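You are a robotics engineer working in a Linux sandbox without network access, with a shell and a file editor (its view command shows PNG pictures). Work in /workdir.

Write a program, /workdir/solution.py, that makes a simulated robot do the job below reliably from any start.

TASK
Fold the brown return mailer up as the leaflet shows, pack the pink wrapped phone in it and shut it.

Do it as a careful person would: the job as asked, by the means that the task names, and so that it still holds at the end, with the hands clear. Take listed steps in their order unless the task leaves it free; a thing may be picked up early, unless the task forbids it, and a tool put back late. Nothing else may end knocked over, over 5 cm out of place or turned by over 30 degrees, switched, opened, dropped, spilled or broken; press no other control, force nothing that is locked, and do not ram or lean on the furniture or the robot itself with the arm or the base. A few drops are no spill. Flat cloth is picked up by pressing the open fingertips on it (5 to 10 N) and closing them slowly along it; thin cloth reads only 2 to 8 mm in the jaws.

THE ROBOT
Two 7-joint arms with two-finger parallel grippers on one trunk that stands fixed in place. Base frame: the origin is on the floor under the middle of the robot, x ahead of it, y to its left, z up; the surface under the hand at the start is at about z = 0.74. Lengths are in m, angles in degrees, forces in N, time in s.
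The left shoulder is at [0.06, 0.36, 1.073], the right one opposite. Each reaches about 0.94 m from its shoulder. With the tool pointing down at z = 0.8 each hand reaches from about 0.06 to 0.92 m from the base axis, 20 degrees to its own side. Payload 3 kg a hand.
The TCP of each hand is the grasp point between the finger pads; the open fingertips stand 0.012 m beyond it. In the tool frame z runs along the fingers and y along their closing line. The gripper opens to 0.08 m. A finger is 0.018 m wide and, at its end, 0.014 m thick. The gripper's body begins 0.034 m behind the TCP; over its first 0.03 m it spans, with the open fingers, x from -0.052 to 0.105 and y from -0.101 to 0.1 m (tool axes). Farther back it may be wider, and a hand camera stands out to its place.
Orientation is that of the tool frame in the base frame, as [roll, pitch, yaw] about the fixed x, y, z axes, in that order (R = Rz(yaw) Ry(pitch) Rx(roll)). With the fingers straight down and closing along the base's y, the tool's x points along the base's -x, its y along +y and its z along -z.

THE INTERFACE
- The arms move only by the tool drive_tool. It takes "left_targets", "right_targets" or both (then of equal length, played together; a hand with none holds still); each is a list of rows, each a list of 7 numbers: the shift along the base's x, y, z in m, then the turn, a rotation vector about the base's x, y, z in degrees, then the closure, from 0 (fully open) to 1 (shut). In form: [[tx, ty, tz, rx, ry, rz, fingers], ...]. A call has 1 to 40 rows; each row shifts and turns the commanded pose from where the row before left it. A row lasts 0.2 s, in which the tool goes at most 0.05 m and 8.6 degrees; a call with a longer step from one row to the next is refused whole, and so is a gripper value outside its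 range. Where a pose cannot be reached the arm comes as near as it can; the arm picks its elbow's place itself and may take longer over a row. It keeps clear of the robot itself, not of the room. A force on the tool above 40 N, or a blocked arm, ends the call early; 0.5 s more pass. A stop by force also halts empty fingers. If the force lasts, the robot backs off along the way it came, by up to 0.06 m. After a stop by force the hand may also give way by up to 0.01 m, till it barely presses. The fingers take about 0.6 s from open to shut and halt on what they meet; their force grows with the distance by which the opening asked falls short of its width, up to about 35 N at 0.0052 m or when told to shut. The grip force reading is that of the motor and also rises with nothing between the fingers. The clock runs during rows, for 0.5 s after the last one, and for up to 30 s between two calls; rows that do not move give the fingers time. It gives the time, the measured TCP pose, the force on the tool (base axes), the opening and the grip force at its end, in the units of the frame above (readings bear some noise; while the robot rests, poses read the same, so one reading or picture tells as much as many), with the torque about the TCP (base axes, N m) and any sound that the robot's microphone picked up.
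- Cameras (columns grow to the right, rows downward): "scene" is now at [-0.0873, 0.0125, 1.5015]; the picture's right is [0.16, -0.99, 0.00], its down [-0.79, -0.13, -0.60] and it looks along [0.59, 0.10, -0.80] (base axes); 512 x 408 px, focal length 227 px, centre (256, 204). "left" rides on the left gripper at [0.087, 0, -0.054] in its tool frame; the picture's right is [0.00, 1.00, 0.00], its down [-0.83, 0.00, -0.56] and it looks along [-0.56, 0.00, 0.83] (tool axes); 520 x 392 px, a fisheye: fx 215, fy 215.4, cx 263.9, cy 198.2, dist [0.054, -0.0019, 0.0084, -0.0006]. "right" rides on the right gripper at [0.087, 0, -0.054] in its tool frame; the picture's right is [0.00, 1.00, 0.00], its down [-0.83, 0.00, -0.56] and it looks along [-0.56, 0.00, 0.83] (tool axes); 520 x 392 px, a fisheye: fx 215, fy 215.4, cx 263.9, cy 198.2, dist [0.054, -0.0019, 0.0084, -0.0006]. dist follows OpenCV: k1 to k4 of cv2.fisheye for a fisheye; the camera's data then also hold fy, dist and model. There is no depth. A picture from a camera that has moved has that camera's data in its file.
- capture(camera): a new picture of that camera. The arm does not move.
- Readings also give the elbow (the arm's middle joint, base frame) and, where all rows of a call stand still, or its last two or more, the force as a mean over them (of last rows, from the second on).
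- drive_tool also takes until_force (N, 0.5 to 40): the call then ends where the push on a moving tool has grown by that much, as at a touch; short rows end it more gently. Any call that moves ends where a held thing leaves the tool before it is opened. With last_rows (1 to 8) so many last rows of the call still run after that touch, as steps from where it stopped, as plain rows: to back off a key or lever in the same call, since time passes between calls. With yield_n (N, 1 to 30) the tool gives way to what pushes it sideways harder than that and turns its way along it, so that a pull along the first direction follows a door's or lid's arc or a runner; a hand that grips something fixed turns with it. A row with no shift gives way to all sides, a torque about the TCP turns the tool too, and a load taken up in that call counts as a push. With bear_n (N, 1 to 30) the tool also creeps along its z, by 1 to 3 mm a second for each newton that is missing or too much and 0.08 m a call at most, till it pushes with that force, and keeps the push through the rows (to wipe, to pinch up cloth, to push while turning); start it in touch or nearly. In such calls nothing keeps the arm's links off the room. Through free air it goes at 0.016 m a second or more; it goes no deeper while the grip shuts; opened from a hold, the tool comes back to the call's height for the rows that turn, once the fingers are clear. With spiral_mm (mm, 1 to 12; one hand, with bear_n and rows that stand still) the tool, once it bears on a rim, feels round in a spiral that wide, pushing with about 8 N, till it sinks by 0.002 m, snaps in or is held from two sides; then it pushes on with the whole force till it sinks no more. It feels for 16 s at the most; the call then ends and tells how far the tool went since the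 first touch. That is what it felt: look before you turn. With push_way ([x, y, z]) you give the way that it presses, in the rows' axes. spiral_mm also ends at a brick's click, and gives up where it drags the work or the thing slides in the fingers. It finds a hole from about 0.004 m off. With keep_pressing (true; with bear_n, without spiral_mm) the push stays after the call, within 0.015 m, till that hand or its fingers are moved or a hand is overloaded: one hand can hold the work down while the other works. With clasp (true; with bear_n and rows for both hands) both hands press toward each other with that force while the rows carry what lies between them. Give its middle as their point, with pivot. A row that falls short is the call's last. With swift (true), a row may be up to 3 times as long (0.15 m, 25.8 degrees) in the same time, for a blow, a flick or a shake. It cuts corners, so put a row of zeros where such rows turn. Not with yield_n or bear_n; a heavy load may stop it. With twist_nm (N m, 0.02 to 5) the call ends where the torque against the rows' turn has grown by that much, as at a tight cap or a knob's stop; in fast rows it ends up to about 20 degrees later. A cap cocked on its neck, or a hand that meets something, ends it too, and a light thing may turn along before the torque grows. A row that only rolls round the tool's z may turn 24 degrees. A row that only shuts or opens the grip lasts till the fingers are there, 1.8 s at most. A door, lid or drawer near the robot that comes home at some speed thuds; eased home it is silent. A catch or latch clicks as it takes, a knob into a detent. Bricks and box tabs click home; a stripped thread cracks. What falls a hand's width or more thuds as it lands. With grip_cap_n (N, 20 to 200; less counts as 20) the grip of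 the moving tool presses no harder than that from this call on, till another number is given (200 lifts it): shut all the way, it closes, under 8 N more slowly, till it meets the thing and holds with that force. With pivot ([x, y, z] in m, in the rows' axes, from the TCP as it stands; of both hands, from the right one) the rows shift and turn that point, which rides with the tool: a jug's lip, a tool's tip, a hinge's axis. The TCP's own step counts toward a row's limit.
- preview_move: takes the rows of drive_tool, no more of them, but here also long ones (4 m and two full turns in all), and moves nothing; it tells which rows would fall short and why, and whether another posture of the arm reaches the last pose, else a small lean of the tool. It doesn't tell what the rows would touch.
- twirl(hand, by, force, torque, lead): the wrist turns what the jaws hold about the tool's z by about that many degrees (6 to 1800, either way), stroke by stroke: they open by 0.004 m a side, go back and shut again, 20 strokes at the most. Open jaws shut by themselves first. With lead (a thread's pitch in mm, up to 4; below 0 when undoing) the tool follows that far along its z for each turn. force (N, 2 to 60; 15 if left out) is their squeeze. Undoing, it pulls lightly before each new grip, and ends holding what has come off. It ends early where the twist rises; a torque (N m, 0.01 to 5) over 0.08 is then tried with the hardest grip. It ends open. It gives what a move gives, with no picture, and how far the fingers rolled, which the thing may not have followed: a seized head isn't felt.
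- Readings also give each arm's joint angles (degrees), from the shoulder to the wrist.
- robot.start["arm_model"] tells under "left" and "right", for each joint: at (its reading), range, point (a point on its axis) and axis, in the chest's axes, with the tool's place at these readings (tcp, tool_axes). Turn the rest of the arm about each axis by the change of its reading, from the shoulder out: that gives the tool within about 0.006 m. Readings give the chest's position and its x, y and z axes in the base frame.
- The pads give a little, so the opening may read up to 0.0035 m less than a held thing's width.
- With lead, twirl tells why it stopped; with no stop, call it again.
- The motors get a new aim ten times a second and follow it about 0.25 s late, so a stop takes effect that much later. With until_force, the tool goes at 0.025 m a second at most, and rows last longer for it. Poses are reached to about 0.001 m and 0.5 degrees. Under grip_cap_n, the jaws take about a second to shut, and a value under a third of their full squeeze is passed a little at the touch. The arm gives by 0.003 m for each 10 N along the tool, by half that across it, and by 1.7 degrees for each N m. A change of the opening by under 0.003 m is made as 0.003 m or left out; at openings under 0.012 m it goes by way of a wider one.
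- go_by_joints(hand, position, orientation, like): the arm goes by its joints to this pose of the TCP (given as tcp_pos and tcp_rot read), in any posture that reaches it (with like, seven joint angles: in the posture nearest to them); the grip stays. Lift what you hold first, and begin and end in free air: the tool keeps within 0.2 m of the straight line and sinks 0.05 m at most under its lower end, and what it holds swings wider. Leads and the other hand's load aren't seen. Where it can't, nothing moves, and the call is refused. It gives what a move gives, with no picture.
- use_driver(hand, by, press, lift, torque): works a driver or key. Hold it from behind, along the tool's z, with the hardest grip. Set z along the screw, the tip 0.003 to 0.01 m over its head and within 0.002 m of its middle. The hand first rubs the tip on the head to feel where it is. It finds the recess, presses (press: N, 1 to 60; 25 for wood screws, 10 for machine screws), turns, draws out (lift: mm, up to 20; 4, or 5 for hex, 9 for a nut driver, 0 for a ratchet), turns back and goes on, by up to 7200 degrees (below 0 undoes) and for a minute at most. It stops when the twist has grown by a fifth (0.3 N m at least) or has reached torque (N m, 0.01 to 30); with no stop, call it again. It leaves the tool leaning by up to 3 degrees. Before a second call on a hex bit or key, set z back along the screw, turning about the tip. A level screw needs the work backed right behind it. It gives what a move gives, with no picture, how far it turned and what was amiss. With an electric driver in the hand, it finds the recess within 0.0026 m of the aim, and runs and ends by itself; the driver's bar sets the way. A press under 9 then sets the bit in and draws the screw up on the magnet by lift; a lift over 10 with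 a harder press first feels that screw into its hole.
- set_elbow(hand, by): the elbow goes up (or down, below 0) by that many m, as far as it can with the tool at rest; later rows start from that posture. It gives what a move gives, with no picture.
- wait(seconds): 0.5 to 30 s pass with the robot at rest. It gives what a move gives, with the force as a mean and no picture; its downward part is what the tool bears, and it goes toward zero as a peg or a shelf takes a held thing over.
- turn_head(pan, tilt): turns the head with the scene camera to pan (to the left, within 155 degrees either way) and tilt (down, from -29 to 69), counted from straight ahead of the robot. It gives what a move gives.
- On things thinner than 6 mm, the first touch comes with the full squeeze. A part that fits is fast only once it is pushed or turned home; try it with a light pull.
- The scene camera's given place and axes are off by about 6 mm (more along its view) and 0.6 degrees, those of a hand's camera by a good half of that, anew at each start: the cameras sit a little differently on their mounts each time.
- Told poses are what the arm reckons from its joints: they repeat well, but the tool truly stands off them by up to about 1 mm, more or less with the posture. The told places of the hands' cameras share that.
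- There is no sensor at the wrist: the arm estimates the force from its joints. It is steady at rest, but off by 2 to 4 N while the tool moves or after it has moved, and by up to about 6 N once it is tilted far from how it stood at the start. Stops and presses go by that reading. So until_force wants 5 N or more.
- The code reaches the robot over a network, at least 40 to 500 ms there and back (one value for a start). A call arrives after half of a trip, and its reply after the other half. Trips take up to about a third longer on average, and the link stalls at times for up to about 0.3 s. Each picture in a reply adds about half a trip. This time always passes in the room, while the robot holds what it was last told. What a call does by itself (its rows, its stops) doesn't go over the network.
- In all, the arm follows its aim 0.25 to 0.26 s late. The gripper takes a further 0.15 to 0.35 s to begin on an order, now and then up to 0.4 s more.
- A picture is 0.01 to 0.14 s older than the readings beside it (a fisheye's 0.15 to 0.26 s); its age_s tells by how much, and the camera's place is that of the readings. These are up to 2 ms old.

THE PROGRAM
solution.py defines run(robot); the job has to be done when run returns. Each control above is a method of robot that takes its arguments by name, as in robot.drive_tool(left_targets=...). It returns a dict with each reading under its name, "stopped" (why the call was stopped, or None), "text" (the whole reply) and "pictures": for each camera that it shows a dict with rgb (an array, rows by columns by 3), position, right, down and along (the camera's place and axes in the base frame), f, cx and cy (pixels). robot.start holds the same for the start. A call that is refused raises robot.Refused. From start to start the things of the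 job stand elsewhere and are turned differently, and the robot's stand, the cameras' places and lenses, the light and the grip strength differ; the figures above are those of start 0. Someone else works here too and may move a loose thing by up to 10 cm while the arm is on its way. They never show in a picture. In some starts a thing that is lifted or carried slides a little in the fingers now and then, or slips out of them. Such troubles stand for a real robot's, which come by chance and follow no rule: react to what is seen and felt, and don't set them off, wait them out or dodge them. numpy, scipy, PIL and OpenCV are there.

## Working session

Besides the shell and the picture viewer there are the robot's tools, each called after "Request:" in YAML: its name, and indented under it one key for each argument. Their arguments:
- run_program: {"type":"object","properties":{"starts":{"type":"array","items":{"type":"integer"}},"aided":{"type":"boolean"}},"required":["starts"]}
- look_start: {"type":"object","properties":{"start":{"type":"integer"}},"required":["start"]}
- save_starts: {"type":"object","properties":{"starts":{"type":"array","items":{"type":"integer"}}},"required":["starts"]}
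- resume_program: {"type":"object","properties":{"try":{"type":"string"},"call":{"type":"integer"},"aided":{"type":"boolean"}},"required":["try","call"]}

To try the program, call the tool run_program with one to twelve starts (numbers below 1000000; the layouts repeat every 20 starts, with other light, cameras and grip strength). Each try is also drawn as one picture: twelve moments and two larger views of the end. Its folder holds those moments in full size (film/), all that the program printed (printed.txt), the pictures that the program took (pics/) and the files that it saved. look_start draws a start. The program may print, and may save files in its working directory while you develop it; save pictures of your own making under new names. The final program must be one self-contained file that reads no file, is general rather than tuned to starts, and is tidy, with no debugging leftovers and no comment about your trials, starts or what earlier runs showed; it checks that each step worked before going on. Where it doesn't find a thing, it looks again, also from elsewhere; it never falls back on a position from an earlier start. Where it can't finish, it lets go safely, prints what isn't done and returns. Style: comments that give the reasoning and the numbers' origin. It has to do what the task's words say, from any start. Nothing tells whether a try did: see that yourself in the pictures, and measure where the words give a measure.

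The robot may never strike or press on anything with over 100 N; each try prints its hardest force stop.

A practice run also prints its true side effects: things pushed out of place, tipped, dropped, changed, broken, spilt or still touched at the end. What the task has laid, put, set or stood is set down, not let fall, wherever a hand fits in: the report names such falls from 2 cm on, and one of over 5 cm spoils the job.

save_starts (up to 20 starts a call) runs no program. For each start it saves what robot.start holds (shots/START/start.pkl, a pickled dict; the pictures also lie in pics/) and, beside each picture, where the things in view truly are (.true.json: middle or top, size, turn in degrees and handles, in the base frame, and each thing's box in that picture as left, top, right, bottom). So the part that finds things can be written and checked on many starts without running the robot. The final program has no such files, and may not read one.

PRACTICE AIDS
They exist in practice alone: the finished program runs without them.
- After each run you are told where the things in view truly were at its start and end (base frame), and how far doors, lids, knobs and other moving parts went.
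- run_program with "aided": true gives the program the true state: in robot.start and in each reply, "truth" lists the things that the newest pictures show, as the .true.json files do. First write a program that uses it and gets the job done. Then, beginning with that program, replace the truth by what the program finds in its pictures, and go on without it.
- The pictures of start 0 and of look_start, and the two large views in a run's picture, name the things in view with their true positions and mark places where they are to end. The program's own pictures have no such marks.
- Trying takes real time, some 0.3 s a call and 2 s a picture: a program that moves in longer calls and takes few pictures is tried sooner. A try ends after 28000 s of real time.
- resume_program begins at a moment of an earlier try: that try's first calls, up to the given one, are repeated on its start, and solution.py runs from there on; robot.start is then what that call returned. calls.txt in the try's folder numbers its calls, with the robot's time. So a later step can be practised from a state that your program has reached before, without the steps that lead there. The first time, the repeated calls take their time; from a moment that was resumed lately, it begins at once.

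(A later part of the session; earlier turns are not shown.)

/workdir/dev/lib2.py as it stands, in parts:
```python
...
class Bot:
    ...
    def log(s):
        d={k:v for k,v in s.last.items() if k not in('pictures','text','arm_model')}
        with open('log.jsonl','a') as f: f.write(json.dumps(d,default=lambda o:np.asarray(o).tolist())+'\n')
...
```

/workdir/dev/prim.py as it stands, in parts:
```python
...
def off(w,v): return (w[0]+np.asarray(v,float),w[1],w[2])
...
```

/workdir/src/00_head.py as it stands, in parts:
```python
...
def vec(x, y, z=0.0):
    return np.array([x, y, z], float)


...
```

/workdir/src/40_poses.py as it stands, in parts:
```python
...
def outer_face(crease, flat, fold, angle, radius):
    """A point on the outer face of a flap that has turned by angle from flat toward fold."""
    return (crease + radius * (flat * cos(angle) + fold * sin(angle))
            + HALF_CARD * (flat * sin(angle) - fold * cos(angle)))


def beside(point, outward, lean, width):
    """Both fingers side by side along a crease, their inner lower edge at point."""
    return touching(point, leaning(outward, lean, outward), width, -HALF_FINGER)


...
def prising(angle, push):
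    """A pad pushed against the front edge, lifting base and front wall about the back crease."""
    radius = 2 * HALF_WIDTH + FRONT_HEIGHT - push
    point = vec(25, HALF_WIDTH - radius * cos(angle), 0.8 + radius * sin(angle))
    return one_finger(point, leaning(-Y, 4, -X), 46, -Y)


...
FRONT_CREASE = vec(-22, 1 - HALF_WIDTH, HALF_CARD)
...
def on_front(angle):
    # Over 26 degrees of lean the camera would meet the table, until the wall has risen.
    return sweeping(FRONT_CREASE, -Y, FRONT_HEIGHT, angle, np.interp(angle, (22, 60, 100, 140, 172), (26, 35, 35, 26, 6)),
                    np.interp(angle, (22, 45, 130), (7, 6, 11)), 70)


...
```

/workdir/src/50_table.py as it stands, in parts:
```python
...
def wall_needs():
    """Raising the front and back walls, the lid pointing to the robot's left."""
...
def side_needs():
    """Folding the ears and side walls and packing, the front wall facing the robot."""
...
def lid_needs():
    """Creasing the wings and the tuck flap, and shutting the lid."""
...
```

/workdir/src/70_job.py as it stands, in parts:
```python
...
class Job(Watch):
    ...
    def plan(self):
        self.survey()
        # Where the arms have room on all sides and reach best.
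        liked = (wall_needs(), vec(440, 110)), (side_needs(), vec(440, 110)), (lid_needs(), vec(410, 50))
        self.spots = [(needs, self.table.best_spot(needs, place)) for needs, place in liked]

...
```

```bash
cd /workdir; cat dev/hook.py; cat tmp/lg.py; cat dev/off.py; cat tmp/m.py; cat tmp/p1.py
python3 - <<'P'
import re
s=open('src/70_job.py').read()
s=s.replace("liked = (wall_needs(), vec(440, 110)), (side_needs(), vec(440, 110)), (lid_needs(), vec(410, 50))","liked = (wall_needs(), vec(450, 110)), (side_needs(), vec(465, 60)), (lid_needs(), vec(430, 90))")
open('src/70_job.py','w').write(s)
P
echo "CHEAT=True; STOP=7; TRACE=True" > dev/c1.py; ./mk.sh dev/job.py dev/c1.py
```

```text
# ---- development hooks (not part of the solution) ----
import json
np.set_printoptions(precision=1,suppress=True,linewidth=200)
SHORT={'left ':'L','right ':'R','front ':'f','back ':'b','outer wall':'out','inner wall':'inn','wall top':'top','lid wing':'wing','tuck flap':'tuck'}
def short(n):
    n=n.replace('brown return mailer ','')
    for k,v in SHORT.items(): n=n.replace(k,v)
    return n
def fi(v,d=0): return ','.join('%.*f'%(d,x) for x in v)
class Spy:
    def __init__(s,r):
        s.r=r; s.start=r.start; s.Refused=r.Refused; s.T={}; s.n=0; s.note(r.start,'start',{})
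    def note(s,d,name,kw):
        for t in d.get('truth',[]): s.T[short(t['name'])]=t
        e={k:v for k,v in d.items() if k not in('pictures','text','arm_model')}; e['call']=name; e['n']=s.n; s.n+=1
        if 'camera' in kw: e['camera']=kw['camera']
        e['extra']=[l for l in d.get('text','').split('\n') if l and not l.startswith(('t:','left_','right_','chest','head','stops so far','sound: none'))]
        with open('log.jsonl','a') as f: f.write(json.dumps(e,default=lambda o:np.asarray(o).tolist())+'\n')
    def __getattr__(s,name):
        def call(**kw):
            d=getattr(s.r,name)(**kw); s.note(d,name,kw); return d
        return call
def jt(a): return 'q '+fi(a.reply['left_joint angles'])+' | '+fi(a.reply['right_joint angles'])
import sys,json,glob,numpy as np
from scipy.spatial.transform import Rotation
run=glob.glob('/workdir/runs/'+sys.argv[1]+'*')[0]; a,b=int(sys.argv[2]),int(sys.argv[3])
SHORT={'left ':'L','right ':'R','front ':'f','back ':'b','outer wall':'out','inner wall':'inn','wall top':'top','lid wing':'wing','tuck flap':'tuck'}
def short(n):
    n=n.replace('brown return mailer ','')
    for k,v in SHORT.items(): n=n.replace(k,v)
    return n
f=lambda v,d=0:','.join('%.*f'%(d,x) for x in v)
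shown={}; M=None; prev={}
for l in open(run+'/log.jsonl'):
    e=json.loads(l); ch=[]
    for t in e.get('truth',[]):
        k=short(t['name'])
        if k=='brown return mailer': M=t
        if 'now' in t and abs(t['now']-shown.get(k,0))>1.5 and e['n']>=a: ch.append('%s=%d'%(k,round(t['now']))); shown[k]=t['now']
    if not a<=e['n']<=b or 'left_tcp_pos' not in e or e['call']=='capture': continue
    o=np.array([0,0,740.]); R=np.eye(3)
    if M and '-b' not in sys.argv: o[:2]=np.multiply(M['centre'][:2],1000); R=Rotation.from_euler('z',M['yaw'],degrees=True).as_matrix()
    s=''
    for h in('left','right'):
        x='%s:%s F%s w%.0f'%(h[0],f(R.T@(np.multiply(e[h+'_tcp_pos'],1000)-o)),f(R.T@e[h+'_ft_force']),1000*e[h+'_gripper_width'])
        if '-q' in sys.argv: x+=' q'+f(e[h+'_joint angles'])
        if x!=prev.get(h): s+=x+' '
        prev[h]=x
    print(e['n'],e['call'][:4],'%.0f'%e['t'],s,*ch,'|',M and f([*np.multiply(M['centre'][:2],1000),M['yaw']]),*[x[:200] for x in e['extra'] if x!='stopped: no' and 'joints allow' not in x])
import sys,json,glob,os,time
exec(''.join(open(f).read() for f in sorted(glob.glob('/workdir/src/*.py'))))
exec(open('/workdir/dev/hook.py').read())
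def loadrun(run):
    """list of (n, camera, picture, hands, truth)"""
    run=glob.glob('/workdir/runs/'+run)[0]
    L=[json.loads(l) for l in open(run+'/log.jsonl')]
    pics=[f for f in sorted(glob.glob(run+'/pics/*.png'),key=lambda f:int(os.path.basename(f).split('_')[0])) if not os.path.basename(f).startswith('000')]
    out=[]; T={}; last=None; k=0
    for e in L:
        for t in e.get('truth',[]): T[short(t['name'])]=t
        if 'left_tcp_pos' in e: last=e
        if e['call']=='capture':
            f=pics[k]; k+=1
            assert e['camera'] in f,(e['camera'],f)
            c=json.load(open(f[:-4]+'.json')); c['rgb']=cv2.cvtColor(cv2.imread(f),cv2.COLOR_BGR2RGB)
            hands={h:Pose(np.multiply(last[h+'_tcp_pos'],1000),Rotation.from_euler('xyz',last[h+'_tcp_rot'],degrees=True).as_matrix(),1000*last[h+'_gripper_width']) for h in HANDS}
            out.append((e['n'],e['camera'],c,hands,dict(T)))
    return out
def newmounts(): return {c:np.zeros(6) for c in MOUNT_SPREAD}
def draw(view,state,scale=2,reach=3):
    im=cv2.resize(view.picture['rgb'][...,::-1],None,fx=scale,fy=scale,interpolation=cv2.INTER_CUBIC)
    hid=cv2.resize(view.hidden.astype(np.uint8),None,fx=scale,fy=scale,interpolation=cv2.INTER_NEAREST)>0
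    im[hid]=im[hid]*0.6
    idx,P,ac,d=view.edges(*rim(state),reach)
    for p,dd in zip(view.pixels(P),d):
        cv2.circle(im,tuple(np.round((p+.5)*scale-.5).astype(int)),1,(0,255,0) if abs(dd)<1.5 else (0,0,255),-1)
    return im
import pickle
def looks(run):
    """(entry, views, true state) for each look of a run"""
    D=loadrun(run); f=open(glob.glob('/workdir/runs/'+run)[0]+'/looks.pkl','rb'); out=[]
    while True:
        try: e=pickle.load(f)
        except EOFError: break
        d=[x for x in D if e['n']-2<=x[0]<=e['n']]
        if len(d)<3: continue
        out.append((e,[View(c,p,h,e['mounts']) for n,c,p,h,T in d],truestate(d[-1][4],e['box']) if 'brown return mailer' in d[-1][4] else None,d[-1][4]))
    return out
_j=open('/workdir/dev/job.py').read(); exec(_j[:_j.index('CHEAT=False')])
def mktable(top,things):
    tb=Table.__new__(Table); tb.top,tb.things,tb.shape=top,things.copy(),top.shape; tb.cells=block_points(tb.CORNER,tb.FAR_CORNER,tb.CELL).reshape(*tb.shape,3); tb.inside=tb.signed_distance(tb.top); tb.disregard([vec(0,-750)[None]],1); return tb
import sys, cv2, numpy as np
# usage: m.py out cols scale rot files...
out,cols,sc,rot=sys.argv[1],int(sys.argv[2]),float(sys.argv[3]),int(sys.argv[4])
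ims=[]
for f in sys.argv[5:]:
    im=cv2.imread(f)
    if rot: im=cv2.rotate(im,cv2.ROTATE_180)
    im=cv2.resize(im,None,fx=sc,fy=sc,interpolation=cv2.INTER_CUBIC if sc>1 else cv2.INTER_AREA)
    cv2.putText(im,f.split('/')[-1][:-4],(3,14),0,0.5,(0,255,255),1)
    ims.append(im)
H=max(i.shape[0] for i in ims); W=max(i.shape[1] for i in ims)
ims=[cv2.copyMakeBorder(i,0,H-i.shape[0],0,W-i.shape[1],0) for i in ims]
while len(ims)%cols: ims.append(np.zeros_like(ims[0]))
cv2.imwrite(out,np.vstack([np.hstack(ims[r:r+cols]) for r in range(0,len(ims),cols)]))
exec(open('/workdir/dev/off.py').read())
import pickle
sys.path.insert(0,'tmp'); sys.path.insert(0,'dev')
from col import truth
ims=[]
for n in map(int,sys.argv[1:]):
    S=pickle.load(open(f'shots/{n}/start.pkl','rb')); M=newmounts(); T=truth(n); t0=time.time()
    hands={h:Pose(np.multiply(S[h+'_tcp_pos'],1000),Rotation.from_euler('xyz',S[h+'_tcp_rot'],degrees=True).as_matrix(),80) for h in HANDS}
    V=[View(c,S['pictures'][c],hands,M) for c in ('scene',LEFT,RIGHT)]
    tb=Table(V,740.3)
    cells=tb.cells.reshape(*tb.shape,3)[::2,::2][tb.things[::2,::2]]; cells=cells[V[0].sample(V[0].evidence,V[0].pixels(cells+Z*740)[None])[0]>0]
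    s=search(V[:1],flat_blank(0,0,0,740.3),cells,np.arange(-180,180,6)); s=search(V,s,square(15,5),np.arange(-6,7,3))
    f=fit(V,s,dict(x=20,y=20,z=.5,yaw=5),(10,7,5,3,3,3),True); s=f.state
    m=T['brown return mailer']; ph=find_phone(V,740.3); tp=T['pink wrapped phone']
    print(n,'blank',fi([s['x']-1000*m['centre'][0],s['y']-1000*m['centre'][1],wrap(s['yaw']-m['yaw'])]),'%.2f'%f.support(),'phone',ph and fi([*(ph.middle[:2]-np.multiply(tp['centre'][:2],1000)),wrap(2*(ph.yaw-tp['yaw']))/2]),end=' ')
    if ph is None: ph=Phone(vec(*np.multiply(tp['centre'][:2],1000)),tp['yaw'])
    tb=Table(V,740.3); tb.disregard(np.split(rim(s)[0],RIM_STARTS),10); tb.disregard([ph.outline()],20)
    N=[wall_needs(),side_needs(),lid_needs()]; sp=[tb.best_spot(nd,l) for nd,l in zip(N,(vec(440,110),vec(440,110),vec(410,50)))]
    print(*['(%s %d)'%(fi(p[:2]),tb.margin(nd,p[None])[0]) for nd,p in zip(N,sp)],end=' ')
    cage,st,way=plan_slide(tb,s,sp[0])
    sw=[BLANK@spin(Z,w[2]).T+vec(*w[:2]) for w in way]+[p[p[:,2]<35]+o for p,o in((nd.points(),o) for nd,o in zip(N[:2],sp))]
    sw=np.vstack(sw); gap=tb.distance_from(sw)[tb.index(ph.outline())].min()
    pk=plan_parking(tb,ph,sw) if gap<20 else ph
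    print('cage',cage,len(st),fi(st[-1]),len(way),'gap %d'%gap,'park',fi(pk.middle[:2]),int(pk.yaw),'t%.0f'%(time.time()-t0))
    im=np.full((*tb.shape,3),60,np.uint8); im[tb.top]=(160,110,60); im[tb.things]=190; im[tb.headroom<0]=255
    im[tb.index(sw)]=(0,160,0); im[tb.index(rim(s)[0])]=(0,220,255); im[tb.index(ph.outline())]=(255,0,255); im[tb.index(pk.outline())]=(0,0,255)
    im=np.ascontiguousarray(im.transpose(1,0,2)[::-1,::-1][45:215,20:290]); cv2.putText(im,str(n),(3,14),0,0.5,(0,255,255),1); ims.append(im)
while len(ims)%5: ims.append(ims[0]*0)
cv2.imwrite('tmp/b.png',np.vstack([np.hstack(ims[i:i+5]) for i in range(0,len(ims),5)]))
built 1882
```

Request:
run_program:
  starts: [17]
  aided: true

```text
start 17: the program ran to its end; ended at 256 s after 161 calls; force stops 1, the hardest at 40 N; side effects: none; picture: runs/094_start17/film.png
truly, at the start (base frame, m): brown return mailer middle [0.426, 0.065, 0.741], turned -17.0 degrees; pink wrapped phone middle [0.539, -0.114, 0.751], turned 156.0 degrees; brown return mailer inside top [0.427, 0.068, 0.743], turned -17.0 degrees; red front shell middle [0.564, -0.318, 0.751], turned -90.0 degrees; white keypad middle [0.424, -0.318, 0.756], turned -90.0 degrees; brown return mailer right front ear middle [0.512, -0.038, 0.741], turned to -0.0 degrees (shut 90.0, open 0.0); green keypad board middle [0.564, -0.403, 0.754], turned -90.0 degrees; small display middle [0.424, -0.403, 0.755], turned -90.0 degrees; large parts board middle [0.507, -0.403, 0.746], turned -90.0 degrees; brown return mailer front wall middle [0.405, -0.006, 0.741], turned to 0.0 degrees (shut 90.0, open 0.0); brown return mailer tuck flap middle [0.49, 0.27, 0.741], turned to -0.0 degrees (shut 90.0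, open 0.0); brown return mailer right inner wall middle [0.586, 0.016, 0.741], turned to 0.0 degrees (shut 90.0, open 0.0); brown return mailer right wall top middle [0.562, 0.023, 0.741], turned to 0.0 degrees (shut 90.0, open 0.0); brown return mailer lid middle [0.469, 0.205, 0.741], turned to -0.0 degrees (shut 90.0, open 0.0); brown return mailer right outer wall middle [0.537, 0.03, 0.741], turned to -0.0 degrees (shut 90.0, open 0.0); brown return mailer left lid wing middle [0.376, 0.235, 0.741], turned to 0.0 degrees (shut 90.0, open 0.0)
truly, at the end (base frame, m): brown return mailer middle [0.455, 0.137, 0.752], turned 0.0 degrees; pink wrapped phone middle [0.664, -0.187, 0.751], turned 180.0 degrees; brown return mailer inside top [0.455, 0.141, 0.753], turned 0.0 degrees; brown return mailer front wall middle [0.455, 0.088, 0.784], turned to 81.1 degrees (shut 90.0, open 0.0); brown return mailer tuck flap middle [0.455, 0.351, 0.742], turned to 0.1 degrees (shut 90.0, open 0.0); brown return mailer right front ear middle [0.567, 0.087, 0.783], turned to -1.2 degrees (shut 90.0, open 0.0); brown return mailer left front ear middle [0.343, 0.087, 0.783], turned to -1.2 degrees (shut 90.0, open 0.0); brown return mailer lid middle [0.455, 0.283, 0.742], turned to 0.1 degrees (shut 90.0, open 0.0); brown return mailer right lid wing middle [0.553, 0.284, 0.742], turned to 0.3 degrees (shut 90.0, open 0.0); brown return mailer left lid wing middle [0.357, 0.284, 0.742], turned to 0.1 degrees (shut 90.0, open 0.0); brown return mailer back wall middle [0.455, 0.21, 0.742], turned to 11.3 degrees (shut 90.0, open 0.0); brown return mailer right outer wall middle [0.571, 0.137, 0.752], turned to 0.0 degrees (shut 90.0, open 0.0); brown return mailer left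 outer wall middle [0.339, 0.137, 0.752], turned to 0.0 degrees (shut 90.0, open 0.0); brown return mailer right wall top middle [0.597, 0.137, 0.752], turned to -0.0 degrees (shut 90.0, open 0.0); brown return mailer left wall top middle [0.313, 0.137, 0.752], turned to -0.0 degrees (shut 90.0, open 0.0); brown return mailer right back ear middle [0.567, 0.209, 0.742], turned to 0.1 degrees (shut 90.0, open 0.0)
truly, parts that move: brown return mailer right front ear turns from 90 (shut) to 0 (open) degrees: -0 at the start, -8.4 to -0 on the way, -1.2 at the end; brown return mailer front wall turns from 90 (shut) to 0 (open) degrees: 0 at the start, 0 to 140.8 on the way, 81.1 at the end; brown return mailer tuck flap turns from 90 (shut) to 0 (open) degrees: -0 at the start, -0 to 0.1 on the way, 0.1 at the end; brown return mailer right inner wall turns from 90 (shut) to 0 (open) degrees: 0 at the start, 0 to 0 on the way, -0 at the end; brown return mailer right wall top turns from 90 (shut) to 0 (open) degrees: 0 at the start, 0 to 0 on the way, -0 at the end; brown return mailer lid turns from 90 (shut) to 0 (open) degrees: -0 at the start, -0 to 0.5 on the way, 0.1 at the end; brown return mailer right outer wall turns from 90 (shut) to 0 (open) degrees: -0 at the start, -0 to 2.3 on the way, 0 at the end; brown return mailer left lid wing turns from 90 (shut) to 0 (open) degrees: 0 at the start, 0 to 0.1 on the way, 0.1 at the end
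1 find the mailer and the phone
  spots ['460,110', '465,90', '420,90'] tab 740.4,740.0
2 slide the blank to a free spot
  look n33 t47 426,65,-17 err -0.1,0.0,0.1 s0.83 
    q 38,-20,-29,157,4,38,-83 | 28,-3,10,143,18,34,-66
  look n47 t68 460,111,0 err -0.5,0.6,0.0 s0.91 
    q -13,-16,17,153,24,43,-105 | 1,4,38,135,11,35,-59
3 raise the front wall
Trying again to raise the front wall: stopped in row 21 (left hand): the force on the tool passed its limit at 40 N (the readings are from after the stop); the commanded pose is now the measured one
  look n65 t98 454,111,0 err -0.2,1.3,0.2 s0.90 fwall=-1/1 bwall=9/9 Rfear=1/0 Lfear=3/0
    q -132,22,133,154,-6,41,-83 | 15,4,26,134,13,35,-60
  look failed the mailer is not to be seen where it should be
  look n94 t169 455,110,0 err -0.3,-26.5,0.2 s0.00 fwall=87/81 bwall=8/11 Rfear=-10/-1 Lfear=-10/-1
   cheat
    q -25,-23,34,160,34,32,-50 | 8,3,34,138,-8,29,19
4 raise the back wall
Trying again to raise the back wall: the mailer has been moved
  look failed the mailer is not to be seen where it should be
  look n112 t193 455,137,0 err 0.0,0.0,0.0 s0.00 
    q -16,-21,20,161,25,31,-48 | 15,6,29,134,-11,30,23
Trying again to raise the back wall: the mailer has been moved
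  look failed the mailer is not to be seen where it should be
  look n128 t214 455,137,0 err 0.0,0.0,0.0 s0.00 
    q -13,-21,17,161,23,30,-46 | 18,5,27,134,-11,30,22
Trying again to raise the back wall: the mailer has been moved
  look failed the mailer is not to be seen where it should be
  look n145 t235 455,137,0 err 0.0,0.0,0.0 s0.00 
    q -16,-21,20,161,25,30,-47 | 21,5,24,134,-10,30,22
Trying again to raise the back wall: the mailer has been moved
  look failed the mailer is not to be seen where it should be
  look n161 t255 455,137,0 err 0.0,0.0,0.0 s0.00 
    q -14,-21,18,161,24,30,-46 | 25,5,19,134,-9,30,21
NOT DONE raise the back wall it does not work after several tries
t 255.4 q -14,-21,18,161,24,30,-46 | 25,5,19,134,-9,30,21
```

```bash
cd /workdir; python3 tmp/lg.py 094 47 92 -q
```

```text
48 go_b 69 l:0,203,220 F0,-1,-1 w80 q-16,-16,20,153,26,44,-106 r:0,-117,220 F0,-0,-1 w80 q1,4,38,135,11,35,-59  | 460,110,0
49 go_b 70 l:0,203,220 F1,-1,-2 w80 q-16,-16,20,153,26,44,-106 r:0,-117,220 F0,0,-1 w80 q11,4,29,134,13,35,-60  | 460,110,0
50 driv 75 l:22,79,69 F0,-2,1 w64 q-10,18,30,146,46,16,-116 r:24,-79,74 F1,-2,-2 w46 q28,29,13,123,-7,26,46  | 460,110,0
54 set_ 77 l:22,80,70 F0,-2,-1 w64 q-43,30,53,149,-12,10,-73  | 460,110,0
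55 driv 80 l:23,79,17 F-7,-2,24 w64 q-31,37,40,146,-15,4,-72 r:25,-79,14 F1,-1,-0 w46 q30,37,11,120,-9,21,47  | 460,110,0
56 driv 85 l:23,79,18 F0,-1,3 w64 q-31,37,40,145,-15,4,-72 r:25,-47,100 F2,-0,-2 w46 q31,28,13,118,-6,32,48  bwall=9 | 461,111,0 stopped in row 21 (left hand): the force on the tool passed its limit at 40 N (the readings are from after the stop); the commanded pose is now the measured one
57 driv 86 l:29,79,18 F-0,-1,4 w78 q-31,37,40,145,-15,4,-72 r:31,-46,101 F2,0,-1 w46 q31,28,13,118,-6,32,48  | 455,111,0
58 driv 89 l:29,100,219 F-1,-1,1 w78 q-95,26,106,150,-8,34,-71 r:32,-46,101 F2,0,-2 w46 q31,28,13,118,-6,32,48  | 454,110,0
59 driv 90 l:29,100,219 F-1,-0,1 w78 q-95,27,106,149,-8,34,-71 r:32,-45,101 F2,0,-2 w60 q31,28,13,118,-6,32,48  | 454,110,0
60 driv 93 l:30,100,219 F-0,0,1 w78 q-95,27,106,149,-8,34,-71 r:31,-48,220 F1,0,-0 w60 q29,15,16,117,-2,45,45  | 454,110,0
61 set_ 94 l:29,100,219 F0,-2,-0 w78 q-113,14,127,149,18,35,-90 r:31,-49,220 F1,-0,-1 w60 q29,15,16,117,-2,45,45  | 454,110,0 left hand out of reach, approached as far as the arm can: row 1
62 driv 98 l:6,205,219 F-0,-3,-2 w78 q-132,22,133,154,-6,41,-83 r:7,-113,220 F0,1,-1 w80 q15,4,26,134,13,35,-60  | 454,110,0
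66 go_b 103 l:6,205,219 F1,-1,-1 w78 q-20,-16,23,153,27,44,-107 r:6,-113,220 F-0,0,-1 w80 q15,4,26,134,13,35,-60  | 454,110,0
67 driv 108 l:21,80,70 F-2,0,-1 w64 q-8,18,29,146,49,16,-117 r:26,-78,75 F1,0,0 w46 q29,28,13,123,-8,26,47  | 454,110,0
71 set_ 110 l:21,80,70 F1,0,0 w64 q-44,30,54,150,-13,9,-72 r:26,-77,75 F1,0,0 w46 q29,28,13,123,-8,26,47  | 454,110,0
72 driv 113 l:21,79,18 F-9,2,25 w64 q-31,36,40,147,-16,3,-71 r:25,-79,15 F0,0,0 w46 q31,37,11,121,-10,20,48  bwall=1 | 455,111,0
73 driv 118 l:21,78,18 F-9,3,24 w64 q-31,36,40,147,-16,3,-71 r:25,-76,69 F0,-0,-0 w46 q30,30,13,123,-7,26,47  bwall=11 Rout=2 Lout=2 | 455,112,0
74 driv 122 l:21,78,18 F-9,1,24 w64 q-31,36,40,147,-16,3,-71 r:-22,-103,17 F0,1,-0 w70 q-2,43,32,135,-41,-4,-28  | 455,112,0
75 driv 125 l:21,10,17 F-8,-2,28 w64 q-16,36,35,143,-15,2,-62 r:-22,-104,15 F1,-2,-6 w70 q-2,43,32,135,-41,-4,-28  fwall=19 | 455,112,0
76 driv 130 l:22,11,17 F-7,-2,26 w64 q-16,36,35,143,-15,2,-62 r:-21,-41,35 F2,-3,3 w70 q4,44,34,129,-38,-0,-24  fwall=134 Rout=0 Lout=0 | 455,112,0
77 driv 132 l:20,67,67 F-1,-1,-1 w64 q-40,29,51,149,-14,10,-69 r:-21,-42,35 F1,-1,2 w70 q4,44,34,129,-38,-0,-24  | 455,115,0
78 driv 133 l:20,63,68 F-1,-0,1 w64 q-40,29,51,149,-14,10,-69 r:-21,-43,33 F0,-2,4 w70 q11,41,31,126,-36,10,-21  Lfear=-2 Rfear=-2 | 455,120,0
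79 driv 134 r:-21,-42,32 F-1,-2,8 w70 q11,41,31,125,-36,10,-21  fwall=137 | 455,120,0
80 driv 135 r:-21,-42,31 F0,-1,12 w70 q11,41,31,125,-36,10,-21  fwall=139 Lfear=-6 Rfear=-6 | 455,120,0
81 driv 137 r:-21,-42,30 F0,-1,14 w70 q11,41,31,125,-37,10,-21  Lfear=-8 Rfear=-8 | 455,120,0
82 driv 138 l:20,62,68 F-1,-0,1 w64 q-40,29,51,149,-14,10,-69 r:-21,-43,32 F1,-2,3 w70 q11,41,31,125,-36,10,-21  fwall=136 Lfear=-4 Rfear=-4 | 455,121,0
83 wait 153 r:-21,-43,32 F-0,-1,4 w70 q11,41,31,125,-36,10,-21  | 455,121,0
84 driv 156 l:22,46,68 F-2,-1,-1 w64 q-40,29,51,149,-14,10,-69 r:-22,-124,81 F1,1,-2 w70 q-20,44,48,140,-44,-4,-30  fwall=81 Lfear=-1 Rfear=-1 | 455,137,0
85 set_ 158 l:21,46,68 F-1,-0,-1 w64 q-10,19,31,146,42,14,-110 r:-21,-125,80 F1,1,-1 w70 q-20,44,48,140,-44,-4,-30  | 455,137,0 left hand out of reach, approached as far as the arm can: row 1
86 set_ 161 l:21,46,68 F-1,-1,0 w64 q-10,19,31,146,41,14,-110 r:-21,-124,81 F1,0,-2 w70 q1,30,45,134,78,7,-129  | 455,137,0 right hand out of reach, approached as far as the arm can: row 1
87 driv 164 l:-1,180,220 F0,0,-0 w80 q-18,-17,21,154,26,45,-107 r:1,-140,220 F1,0,-1 w80 q3,4,38,135,12,34,-59  | 455,137,0
91 driv 169 l:-2,180,220 F0,-1,1 w80 q-25,-23,34,160,34,32,-50 r:0,-140,221 F0,-0,-1 w80 q8,3,34,138,-8,29,19  | 455,137,0
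```

View /workdir/runs/094_start17/film.png

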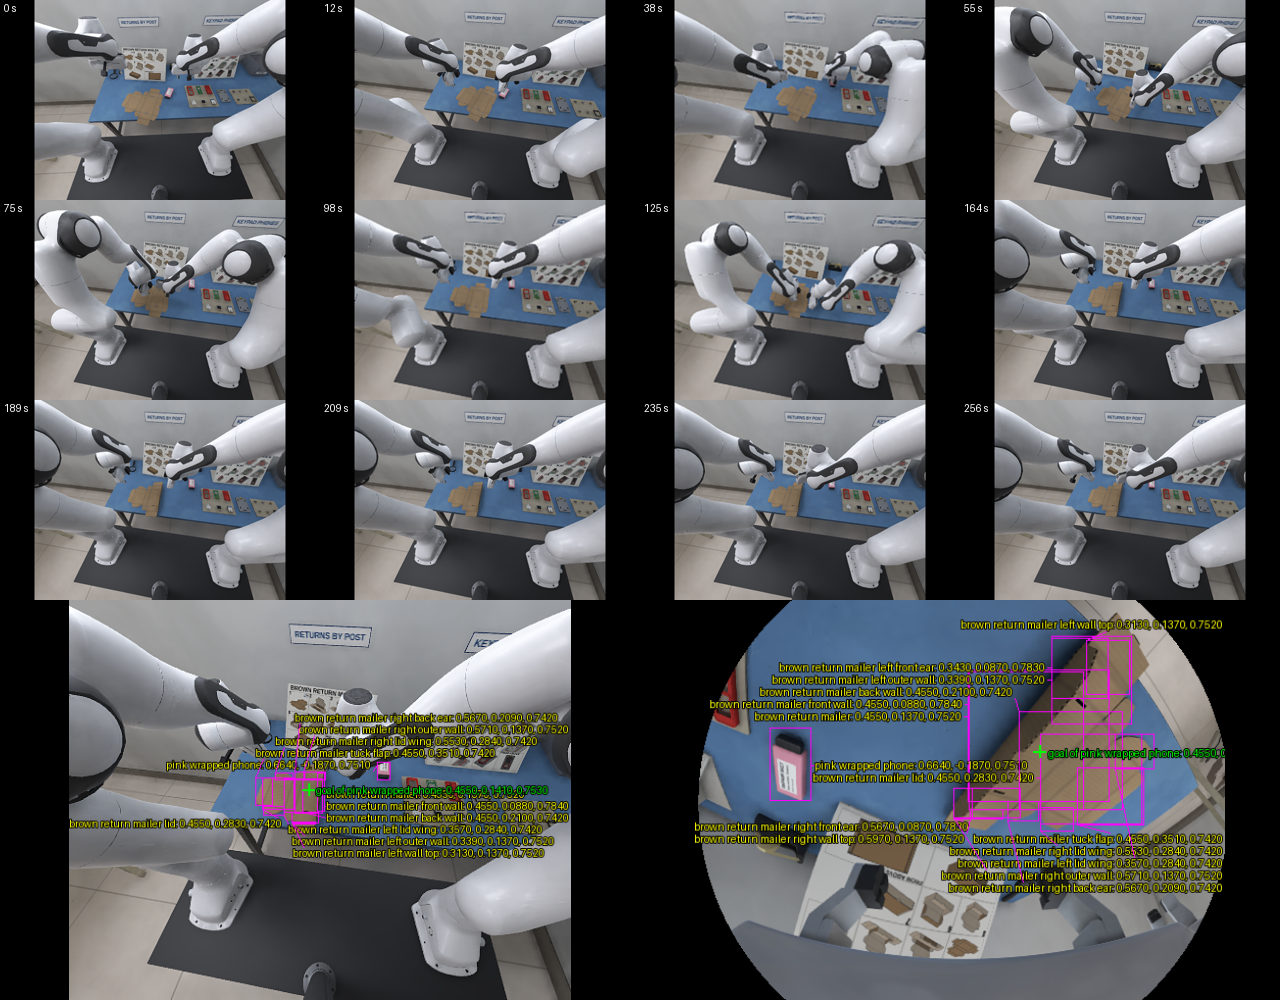

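```bash
cd /workdir; python3 - <<'P'
import json
for l in open('runs/094_start17/log.jsonl'):
    e=json.loads(l)
    if 54<=e['n']<=57 or 72<=e['n']<=84: print(e['n'],e['call'],e.get('right_tcp_pos'),e.get('right_tcp_rot'),e.get('right_wrist_torque'),e.get('left_wrist_torque'),[x[:150] for x in e['extra'] if x!='stopped: no'])
P
grep -n "def front" -A40 dev/lib2.py | head -90
```

```text
54 set_elbow [0.4841, 0.0311, 0.8145] [175.9, 0.0, -179.8] [0.05, 0.0, 0.09] [0.11, -0.03, 0.12] []
55 drive_tool [0.4849, 0.0309, 0.7545] [175.9, 0.0, -179.8] [0.0, 0.11, 0.07] [0.3, 0.0, 0.07] ["left joints allow a turn about the tool's z of: [180.0, -250.0]", "right joints allow a turn about the tool's z of: [120.0, -290.0]"]
56 drive_tool [0.4859, 0.0639, 0.8405] [176.2, 0.0, -180.0] [-0.17, 0.12, -0.05] [0.27, 0.0, 0.08] ["right joints allow a turn about the tool's z of: [110.0, -290.0]", 'stopped in row 21 (left hand): the force on the tool passed its limit at 40 N (the readings are from after the stop); the commanded pose is now the me']
57 drive_tool [0.4856, 0.0648, 0.8407] [176.1, 0.0, -179.9] [-0.18, 0.09, -0.06] [0.25, -0.05, 0.0] ["left joints allow a turn about the tool's z of: [180.0, -110.0]"]
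72 drive_tool [0.4798, 0.032, 0.7548] [176.1, 0.1, -179.8] [-0.01, 0.03, -0.02] [0.22, -0.01, 0.19] ["left joints allow a turn about the tool's z of: [180.0, -250.0]", "right joints allow a turn about the tool's z of: [120.0, -290.0]"]
73 drive_tool [0.48, 0.0356, 0.8089] [176.1, 0.1, -179.8] [-0.09, 0.14, 0.02] [0.24, -0.01, 0.21] ["right joints allow a turn about the tool's z of: [110.0, -290.0]"]
74 drive_tool [0.4334, 0.0088, 0.7567] [-179.9, 26.0, -90.1] [-0.12, 0.08, -0.01] [0.21, 0.01, 0.23] ["right joints allow a turn about the tool's z of: [240.0, -210.0]"]
75 drive_tool [0.4334, 0.0077, 0.7552] [180.0, 25.9, -90.2] [-0.23, 0.06, 0.0] [0.15, 0.01, 0.0] ["left joints allow a turn about the tool's z of: [190.0, -250.0]"]
76 drive_tool [0.4343, 0.071, 0.7751] [-179.8, 26.2, -89.9] [-0.16, 0.04, 0.04] [0.14, 0.06, 0.02] ["right joints allow a turn about the tool's z of: [210.0, -210.0]"]
77 drive_tool [0.4341, 0.0725, 0.7747] [-179.8, 26.3, -89.9] [-0.16, -0.13, 0.05] [0.07, -0.12, -0.07] ["left joints allow a turn about the tool's z of: [180.0, -240.0]"]
78 drive_tool [0.434, 0.077, 0.7732] [-179.6, 16.6, -89.8] [-0.22, -0.2, -0.01] [-0.04, -0.06, 0.04] ["right joints allow a turn about the tool's z of: [210.0, -210.0]"]
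79 drive_tool [0.4341, 0.0781, 0.7722] [-179.6, 16.7, -89.7] [-0.12, -0.09, 0.01] [-0.03, -0.06, 0.03] ["right joints allow a turn about the tool's z of: [210.0, -210.0]"]
80 drive_tool [0.4341, 0.0785, 0.7713] [-179.5, 16.9, -89.7] [-0.05, -0.07, 0.02] [-0.04, -0.08, 0.04] ["right joints allow a turn about the tool's z of: [210.0, -210.0]"]
81 drive_tool [0.434, 0.0785, 0.7701] [-179.5, 17.0, -89.7] [0.02, -0.05, -0.01] [-0.04, -0.06, 0.03] ["right joints allow a turn about the tool's z of: [210.0, -210.0]"]
82 drive_tool [0.434, 0.0778, 0.7718] [-179.6, 16.6, -89.8] [-0.04, 0.02, -0.11] [-0.04, -0.06, 0.03] ["right joints allow a turn about the tool's z of: [210.0, -210.0]"]
83 wait [0.4342, 0.0778, 0.7716] [-179.6, 16.6, -89.8] [-0.03, -0.02, -0.11] [-0.04, -0.06, 0.03] []
84 drive_tool [0.4335, 0.013, 0.8209] [-179.9, 34.9, -89.9] [-0.28, 0.13, 0.08] [0.24, -0.06, 0.0] ["right joints allow a turn about the tool's z of: [250.0, -200.0]"]
```

```bash
cd /workdir; grep -n "^def \|^class " dev/lib2.py dev/prim.py | head -80; grep -n "148" -B25 -A12 dev/lib2.py | head -150
python3 - <<'P'
exec(open('/workdir/dev/off.py').read())
print(on_front(140).p, on_front(20).p, beside(outer_face(FRONT_CREASE,-Y,Z,148,34),-Y,16,70).p, prising(0,-6).p, prising(42,4.3).p, prising(37,2).p,prising(20,-12).p)
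P
```

```text
dev/lib2.py:4:def rpy2R(r): return Rot.from_euler('xyz', r, degrees=True).as_matrix()
dev/lib2.py:5:def unit(v):
dev/lib2.py:7:def toolR(z, x):
dev/lib2.py:9:def Rz(a): return Rot.from_euler('z',a,degrees=True).as_matrix()
dev/lib2.py:10:def Ry(a): return Rot.from_euler('y',a,degrees=True).as_matrix()
dev/lib2.py:11:def Rx(a): return Rot.from_euler('x',a,degrees=True).as_matrix()
dev/lib2.py:12:def sind(a): return np.sin(np.radians(a))
dev/lib2.py:13:def cosd(a): return np.cos(np.radians(a))
dev/lib2.py:16:def short(n):
dev/lib2.py:21:def hand_boxes(w):
dev/lib2.py:29:def box_pts(b,st=7):
dev/lib2.py:35:def hand_pts(w):
dev/lib2.py:46:def hand_sdf(Q,w):
dev/lib2.py:55:def hand_gap(a,b):
dev/lib2.py:58:def table_gap(a):
dev/lib2.py:60:def card_panels(A):
dev/lib2.py:77:def card_pts(A):
dev/lib2.py:88:def card_gaps(a,A,lim=6):
dev/lib2.py:94:def fi(v): return ','.join('%.0f'%x for x in v)
dev/lib2.py:95:class Bot:
dev/lib2.py:178:def dn(x,y,z,R=None,g=None): return [([x,y,z+22],R,g,25),([x,y,z+7],None,None,8),([x,y,z],None,None,1.5)]
dev/lib2.py:179:def at(P,R,loc): return np.asarray(P,float)-R@np.asarray(loc,float)
dev/lib2.py:180:def angs(b):
dev/prim.py:2:def Rflap(u,t,cam):
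dev/prim.py:5:def G(w): return float(np.clip(1-w/80,0,1))
dev/prim.py:6:def onehand(H,u,cam,Lf,top=65,depth=3.5,gap=4,dth=6,push=0.6,slide=0.6):
dev/prim.py:24:def pose_now(b):
dev/prim.py:26:def padpose(H,u,cam,U,z,t=-3,w=80):
dev/prim.py:30:def strut(H,u,cam,Lf,pre,top,z0=0.4,dth=6,gap=5,dwell=2):
dev/prim.py:36:def brief(b): return {k:round(v) for k,v in angs(b).items() if abs(v)>1.5}
dev/prim.py:37:def strutB(H,u,cam,Lf,pre,top,depth=2.5,dth=6,gap=5,dwell=2):
dev/prim.py:45:def holdpose(P,d,tilt=15,w=56,depth=9):
dev/prim.py:50:def off(w,v): return (w[0]+np.asarray(v,float),w[1],w[2])
dev/prim.py:51:def side(H,u,U,z,t=0,w=56,cam=1):
dev/prim.py:55:def prise(H,u,Lf,Fr,Fn,top,dth=6,w=56,cam=1,z0=-0.3,ch=0.7,gap=5,dwell=2):
dev/prim.py:62:def ready(b):
dev/prim.py:71:def jt(b): print('   q',np.round(b.last['left_joint angles']),np.round(b.last['right_joint angles']))
dev/prim.py:72:def sweep(H,u,Lf,ths,ts,ss,w=56,cam=1):
dev/prim.py:80:def way(b,v): return [float(x) for x in b.B@np.asarray(v,float)]
dev/prim.py:81:def carry(b,c,yaw,N=6):
dev/prim.py:92:def edgelift(H,u,cam,Lf,angles,pre=3.0,tmax=25):
dev/prim.py:99:def hold(P,d,tilt=12,w=64,depth=8.5,z0=22):
dev/prim.py:103:def lift(b,h,d=50,side=(0,0,0)):
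dev/prim.py:105:def s1(b):
dev/prim.py:112:def s2(b,log=True):
dev/prim.py:124:def s3(b):
dev/prim.py:134:def cage(b,pair,c,yaw):
dev/prim.py:149:def panel(b,n,u,v):
dev/prim.py:151:def park(b,h):
dev/prim.py:155:def turn(b,c,yaw):
dev/prim.py:164:def earpose(s,f,a0,c0,wall=85,t=58,z=23):
dev/prim.py:168:def ears(b,s,end=-11):
dev/prim.py:182:def usq(b,ths,pre,t=0,z0=1.0,w=58):
dev/prim.py:190:def pinchpose(s,w):
dev/prim.py:194:def wpose(s,x,z,t=0,w=44,corner='back'):
dev/prim.py:197:def ear2pose(s,f,a0,c0,wall=81):
dev/prim.py:201:def ears2(b,s,end=(-31,8)):
dev/prim.py:211:def floatside(b,s):
dev/prim.py:224:def rollover(b,s):
dev/prim.py:250:def ra(b,S='R'): print('     ',{k:round(v,1) for k,v in b.ang.items() if k[0]==S and k[1:] in('out','top','inn') or 'wall' in k})
dev/prim.py:251:def press_wall(b,h,F,u,top,r=35,t=16,hold_s=15):
dev/prim.py:262:def tap(b,s,yend=38):
dev/prim.py:268:def frontpinch(s,x,lean,w,z=25):
dev/prim.py:272:def onlid(lam,w):
dev/prim.py:275:def toppinch(s,w,du=0,x=55):
dev/prim.py:278:def wingpose(s,x,n,w,u=62,tau=20):
dev/prim.py:282:def wing(b,s,wait=20):
dev/prim.py:295:def wingoff(b,s):
dev/prim.py:298:def drag(b,h,c,yaw,dz=3):
dev/prim.py:303:def tuckpose(s,u,n,w=50,x=25):
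dev/prim.py:306:def tuck(b,s,top=125):
dev/prim.py:316:def lidpress(lam,u,gap=0,t=25,w=60):
dev/prim.py:319:def tuckpush(y,z,t=20,w=60):
dev/prim.py:322:def ontuck(th,be,r):
dev/prim.py:324:def pulltuck(lam,be=62,r=8,gap=-1.5,t=None,w=60):
dev/prim.py:328:def hook(th,dy=0,dz=0,t=36,w=59):
[-22.  -39.7  31.1] [ -22.  -102.8   16. ] [-22.  -34.5  30.2] [ 25.  -79.4  14.8] [ 25.  -32.5 110.3] [ 25.  -42.2 102. ] [ 25.  -75.8  69.2]
```

```bash
cd /workdir; sed -n 99,133p dev/prim.py; sed -n 251,262p dev/prim.py; cat dev/e50.py | head -40; ls dev | tr '\n' ' '
```

```text
def hold(P,d,tilt=12,w=64,depth=8.5,z0=22):
    Hp=holdpose(P,d,tilt,w,depth); p=Hp[0]
    return [(p+[0,0,depth+z0],Hp[1],Hp[2]),(p+[0,0,depth+4],None,None,8),(p,None,None,2.5)]
Yv=np.array([0,1.,0]); Xv=np.array([1.,0,0])
def lift(b,h,d=50,side=(0,0,0)):
    p=b.cur(h)[0]; return [(p+Z*13,None,None,5),(p+Z*d+side,)]
def s1(b):
    H,u,cam,Lf=[25,51.5],-Yv,[-1,0,0],146.9
    A=hold([22,82],[0,1],22); P0=padpose(H,u,cam,Lf+6,0.8,-4,46)
    b.go(right=[up(P0)],left=[up(A[0],60)]); b.cap('right'); b.setbox(); b.sync(L,Rr)
    b.go(right=dn(*P0[0]),left=A); b.rep('down')
    P=lambda a,pre:padpose(H,u,cam,(Lf-pre)*cosd(a),0.8+(Lf-pre)*sind(a),-4,46)
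    b.go(right=[(P(0,0)[0],None,None,3),(P(0,4.3)[0],None,None,1.5)]+[P(a,4.3) for a in (0,1,3,6,10,14,18,22,26,30,34,38,42)]+[P(37,2),P(31,0),P(25,-2),P(20,-12)]); b.rep('rel')
def s2(b,log=True):
    F=[-22,-50.4]; u=-Yv
    T=lambda a:np.interp(a,[22,60,100,140,172],[26,35,35,28,6])
    S=lambda ths:sweep(F,u,44,ths,[T(a) for a in ths],[np.interp(a,[22,45,130,172],[7,6,11,11]) for a in ths],w=70,cam=1)
    r0=S([20])[0]
    b.go(right=[off(r0,u*25+Z*25),off(r0,u*25),(r0[0],None,None,8)]); b.rep('ramp')
    A2=hold([22,16],[0,1],20,depth=9.5,z0=20)
    b.go(left=lift(b,L,40)+A2); b.rep('press')
    b.go(right=S(list(range(26,141,6)))); b.rep('s140')
    b.go(left=lift(b,L,60,(0,60,0))); b.rep('gone')
    b.go(right=S([144,147,150]),still=3); b.rep('150'); b.last=b.r.wait(seconds=20); b.rep('held')
    b.go(right=S(list(range(144,69,-6)))+[off(S([70])[0],u*20+Z*40)]); b.rep('back'); b.cap('right'); b.rep()
def s3(b):
    Bk=[-30,51.5]; u=Yv
    def S(ths):
        return sweep(Bk,u,183,ths,[np.interp(a,[10,30,90,135,160],[26,45,48,28,15]) for a in ths],[np.interp(a,[10,45,85,135,160],[9,9,14,90,95]) for a in ths],w=70,cam=1)
    r0=S([9])[0]; A=hold([-160,0],[-1,0],22,w=72,depth=9.5,z0=70)
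    b.go(left=[off(r0,u*25+Z*60),off(r0,u*25)],right=[up(A[0],50)]+A); b.rep('ready')
    for a in (25,50,75,100,125,150):
        b.go(left=S([a-20,a-15,a-10,a-5,a] if a>25 else [9,12,16,20,25])); b.rep('b%d'%a)
    b.go(left=S([153,156]),still=3); b.rep('156'); b.last=b.r.wait(seconds=10)
    b.go(left=S(list(range(150,69,-6)))); b.rep('back'); b.cap('scene'); b.rep()
def press_wall(b,h,F,u,top,r=35,t=16,hold_s=15):
    """press a wall that leans at about 135 on to `top`, by the measured height of the fingertips"""
    zt=lambda a:1.5+r*sind(a)-1.5*cosd(a); U=lambda a:r*cosd(a)+1.5*sind(a)
    P=lambda a,dz:side(F,u,U(a),zt(a)-dz,t,70)
    err=lambda:b.meas(h)[0][2]-P(top,0)[0][2]
    dz=0
    for k in range(8):
        b.go(**{h:[(*P(top,dz),2)]},still=1); b.rep('dz%.1f'%dz,(h,))
        if err()<0.7 or b.F(h)[2]>28: break
        dz+=min(3,err()+1)
    b.go(**{h:[(*P(top,1.5),4)]}); b.last=b.r.wait(seconds=hold_s); b.rep('held',(h,))
def tap(b,s,yend=38):
def run(robot):
    b=Bot(robot); b.cap('left'); b.setbox(); b.g[Rr]=1; s=-1; W=L
    P=lambda z,w:(np.array([s*90.2,0,z+12.4]),toolR(-Z,-Yv),G(w))
    for w in (11.5,11,10.5,10,9.5,10,10.5):
        b.go(**{W:[P(12,16)]},still=1)
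        b.go(**{W:[P(12,w),P(12,w),P(12,w),P(10,w),P(8,w)]},still=1); print(w,b.last[W+'_gripper_width'],b.last[W+'_grasp_force'],b.last['t']); angs(b); ra(b,'L')
c1.py cam.py dry.py e1.py e10.py e11.py e12.py e13.py e14.py e15.py e16.py e17.py e18.py e19.py e2.py e20.py e21.py e22.py e23.py e24.py e25.py e26.py e27.py e28.py e29.py e3.py e30.py e31.py e32.py e33.py e34.py e35.py e36.py e37.py e38.py e39.py e4.py e40.py e41.py e42.py e43.py e44.py e45.py e46.py e47.py e48.py e49.py e5.py e50.py e51.py e52.py e53.py e54.py e55.py e56.py e57.py e6.py e7.py e8.py e9.py fk.py geo3.py hook.py job.py kin.py lib0.py lib1.py lib2.py off.py prim.py sim.py sim2.py t1.py t2.py t5.py t6.py t7.py 
```

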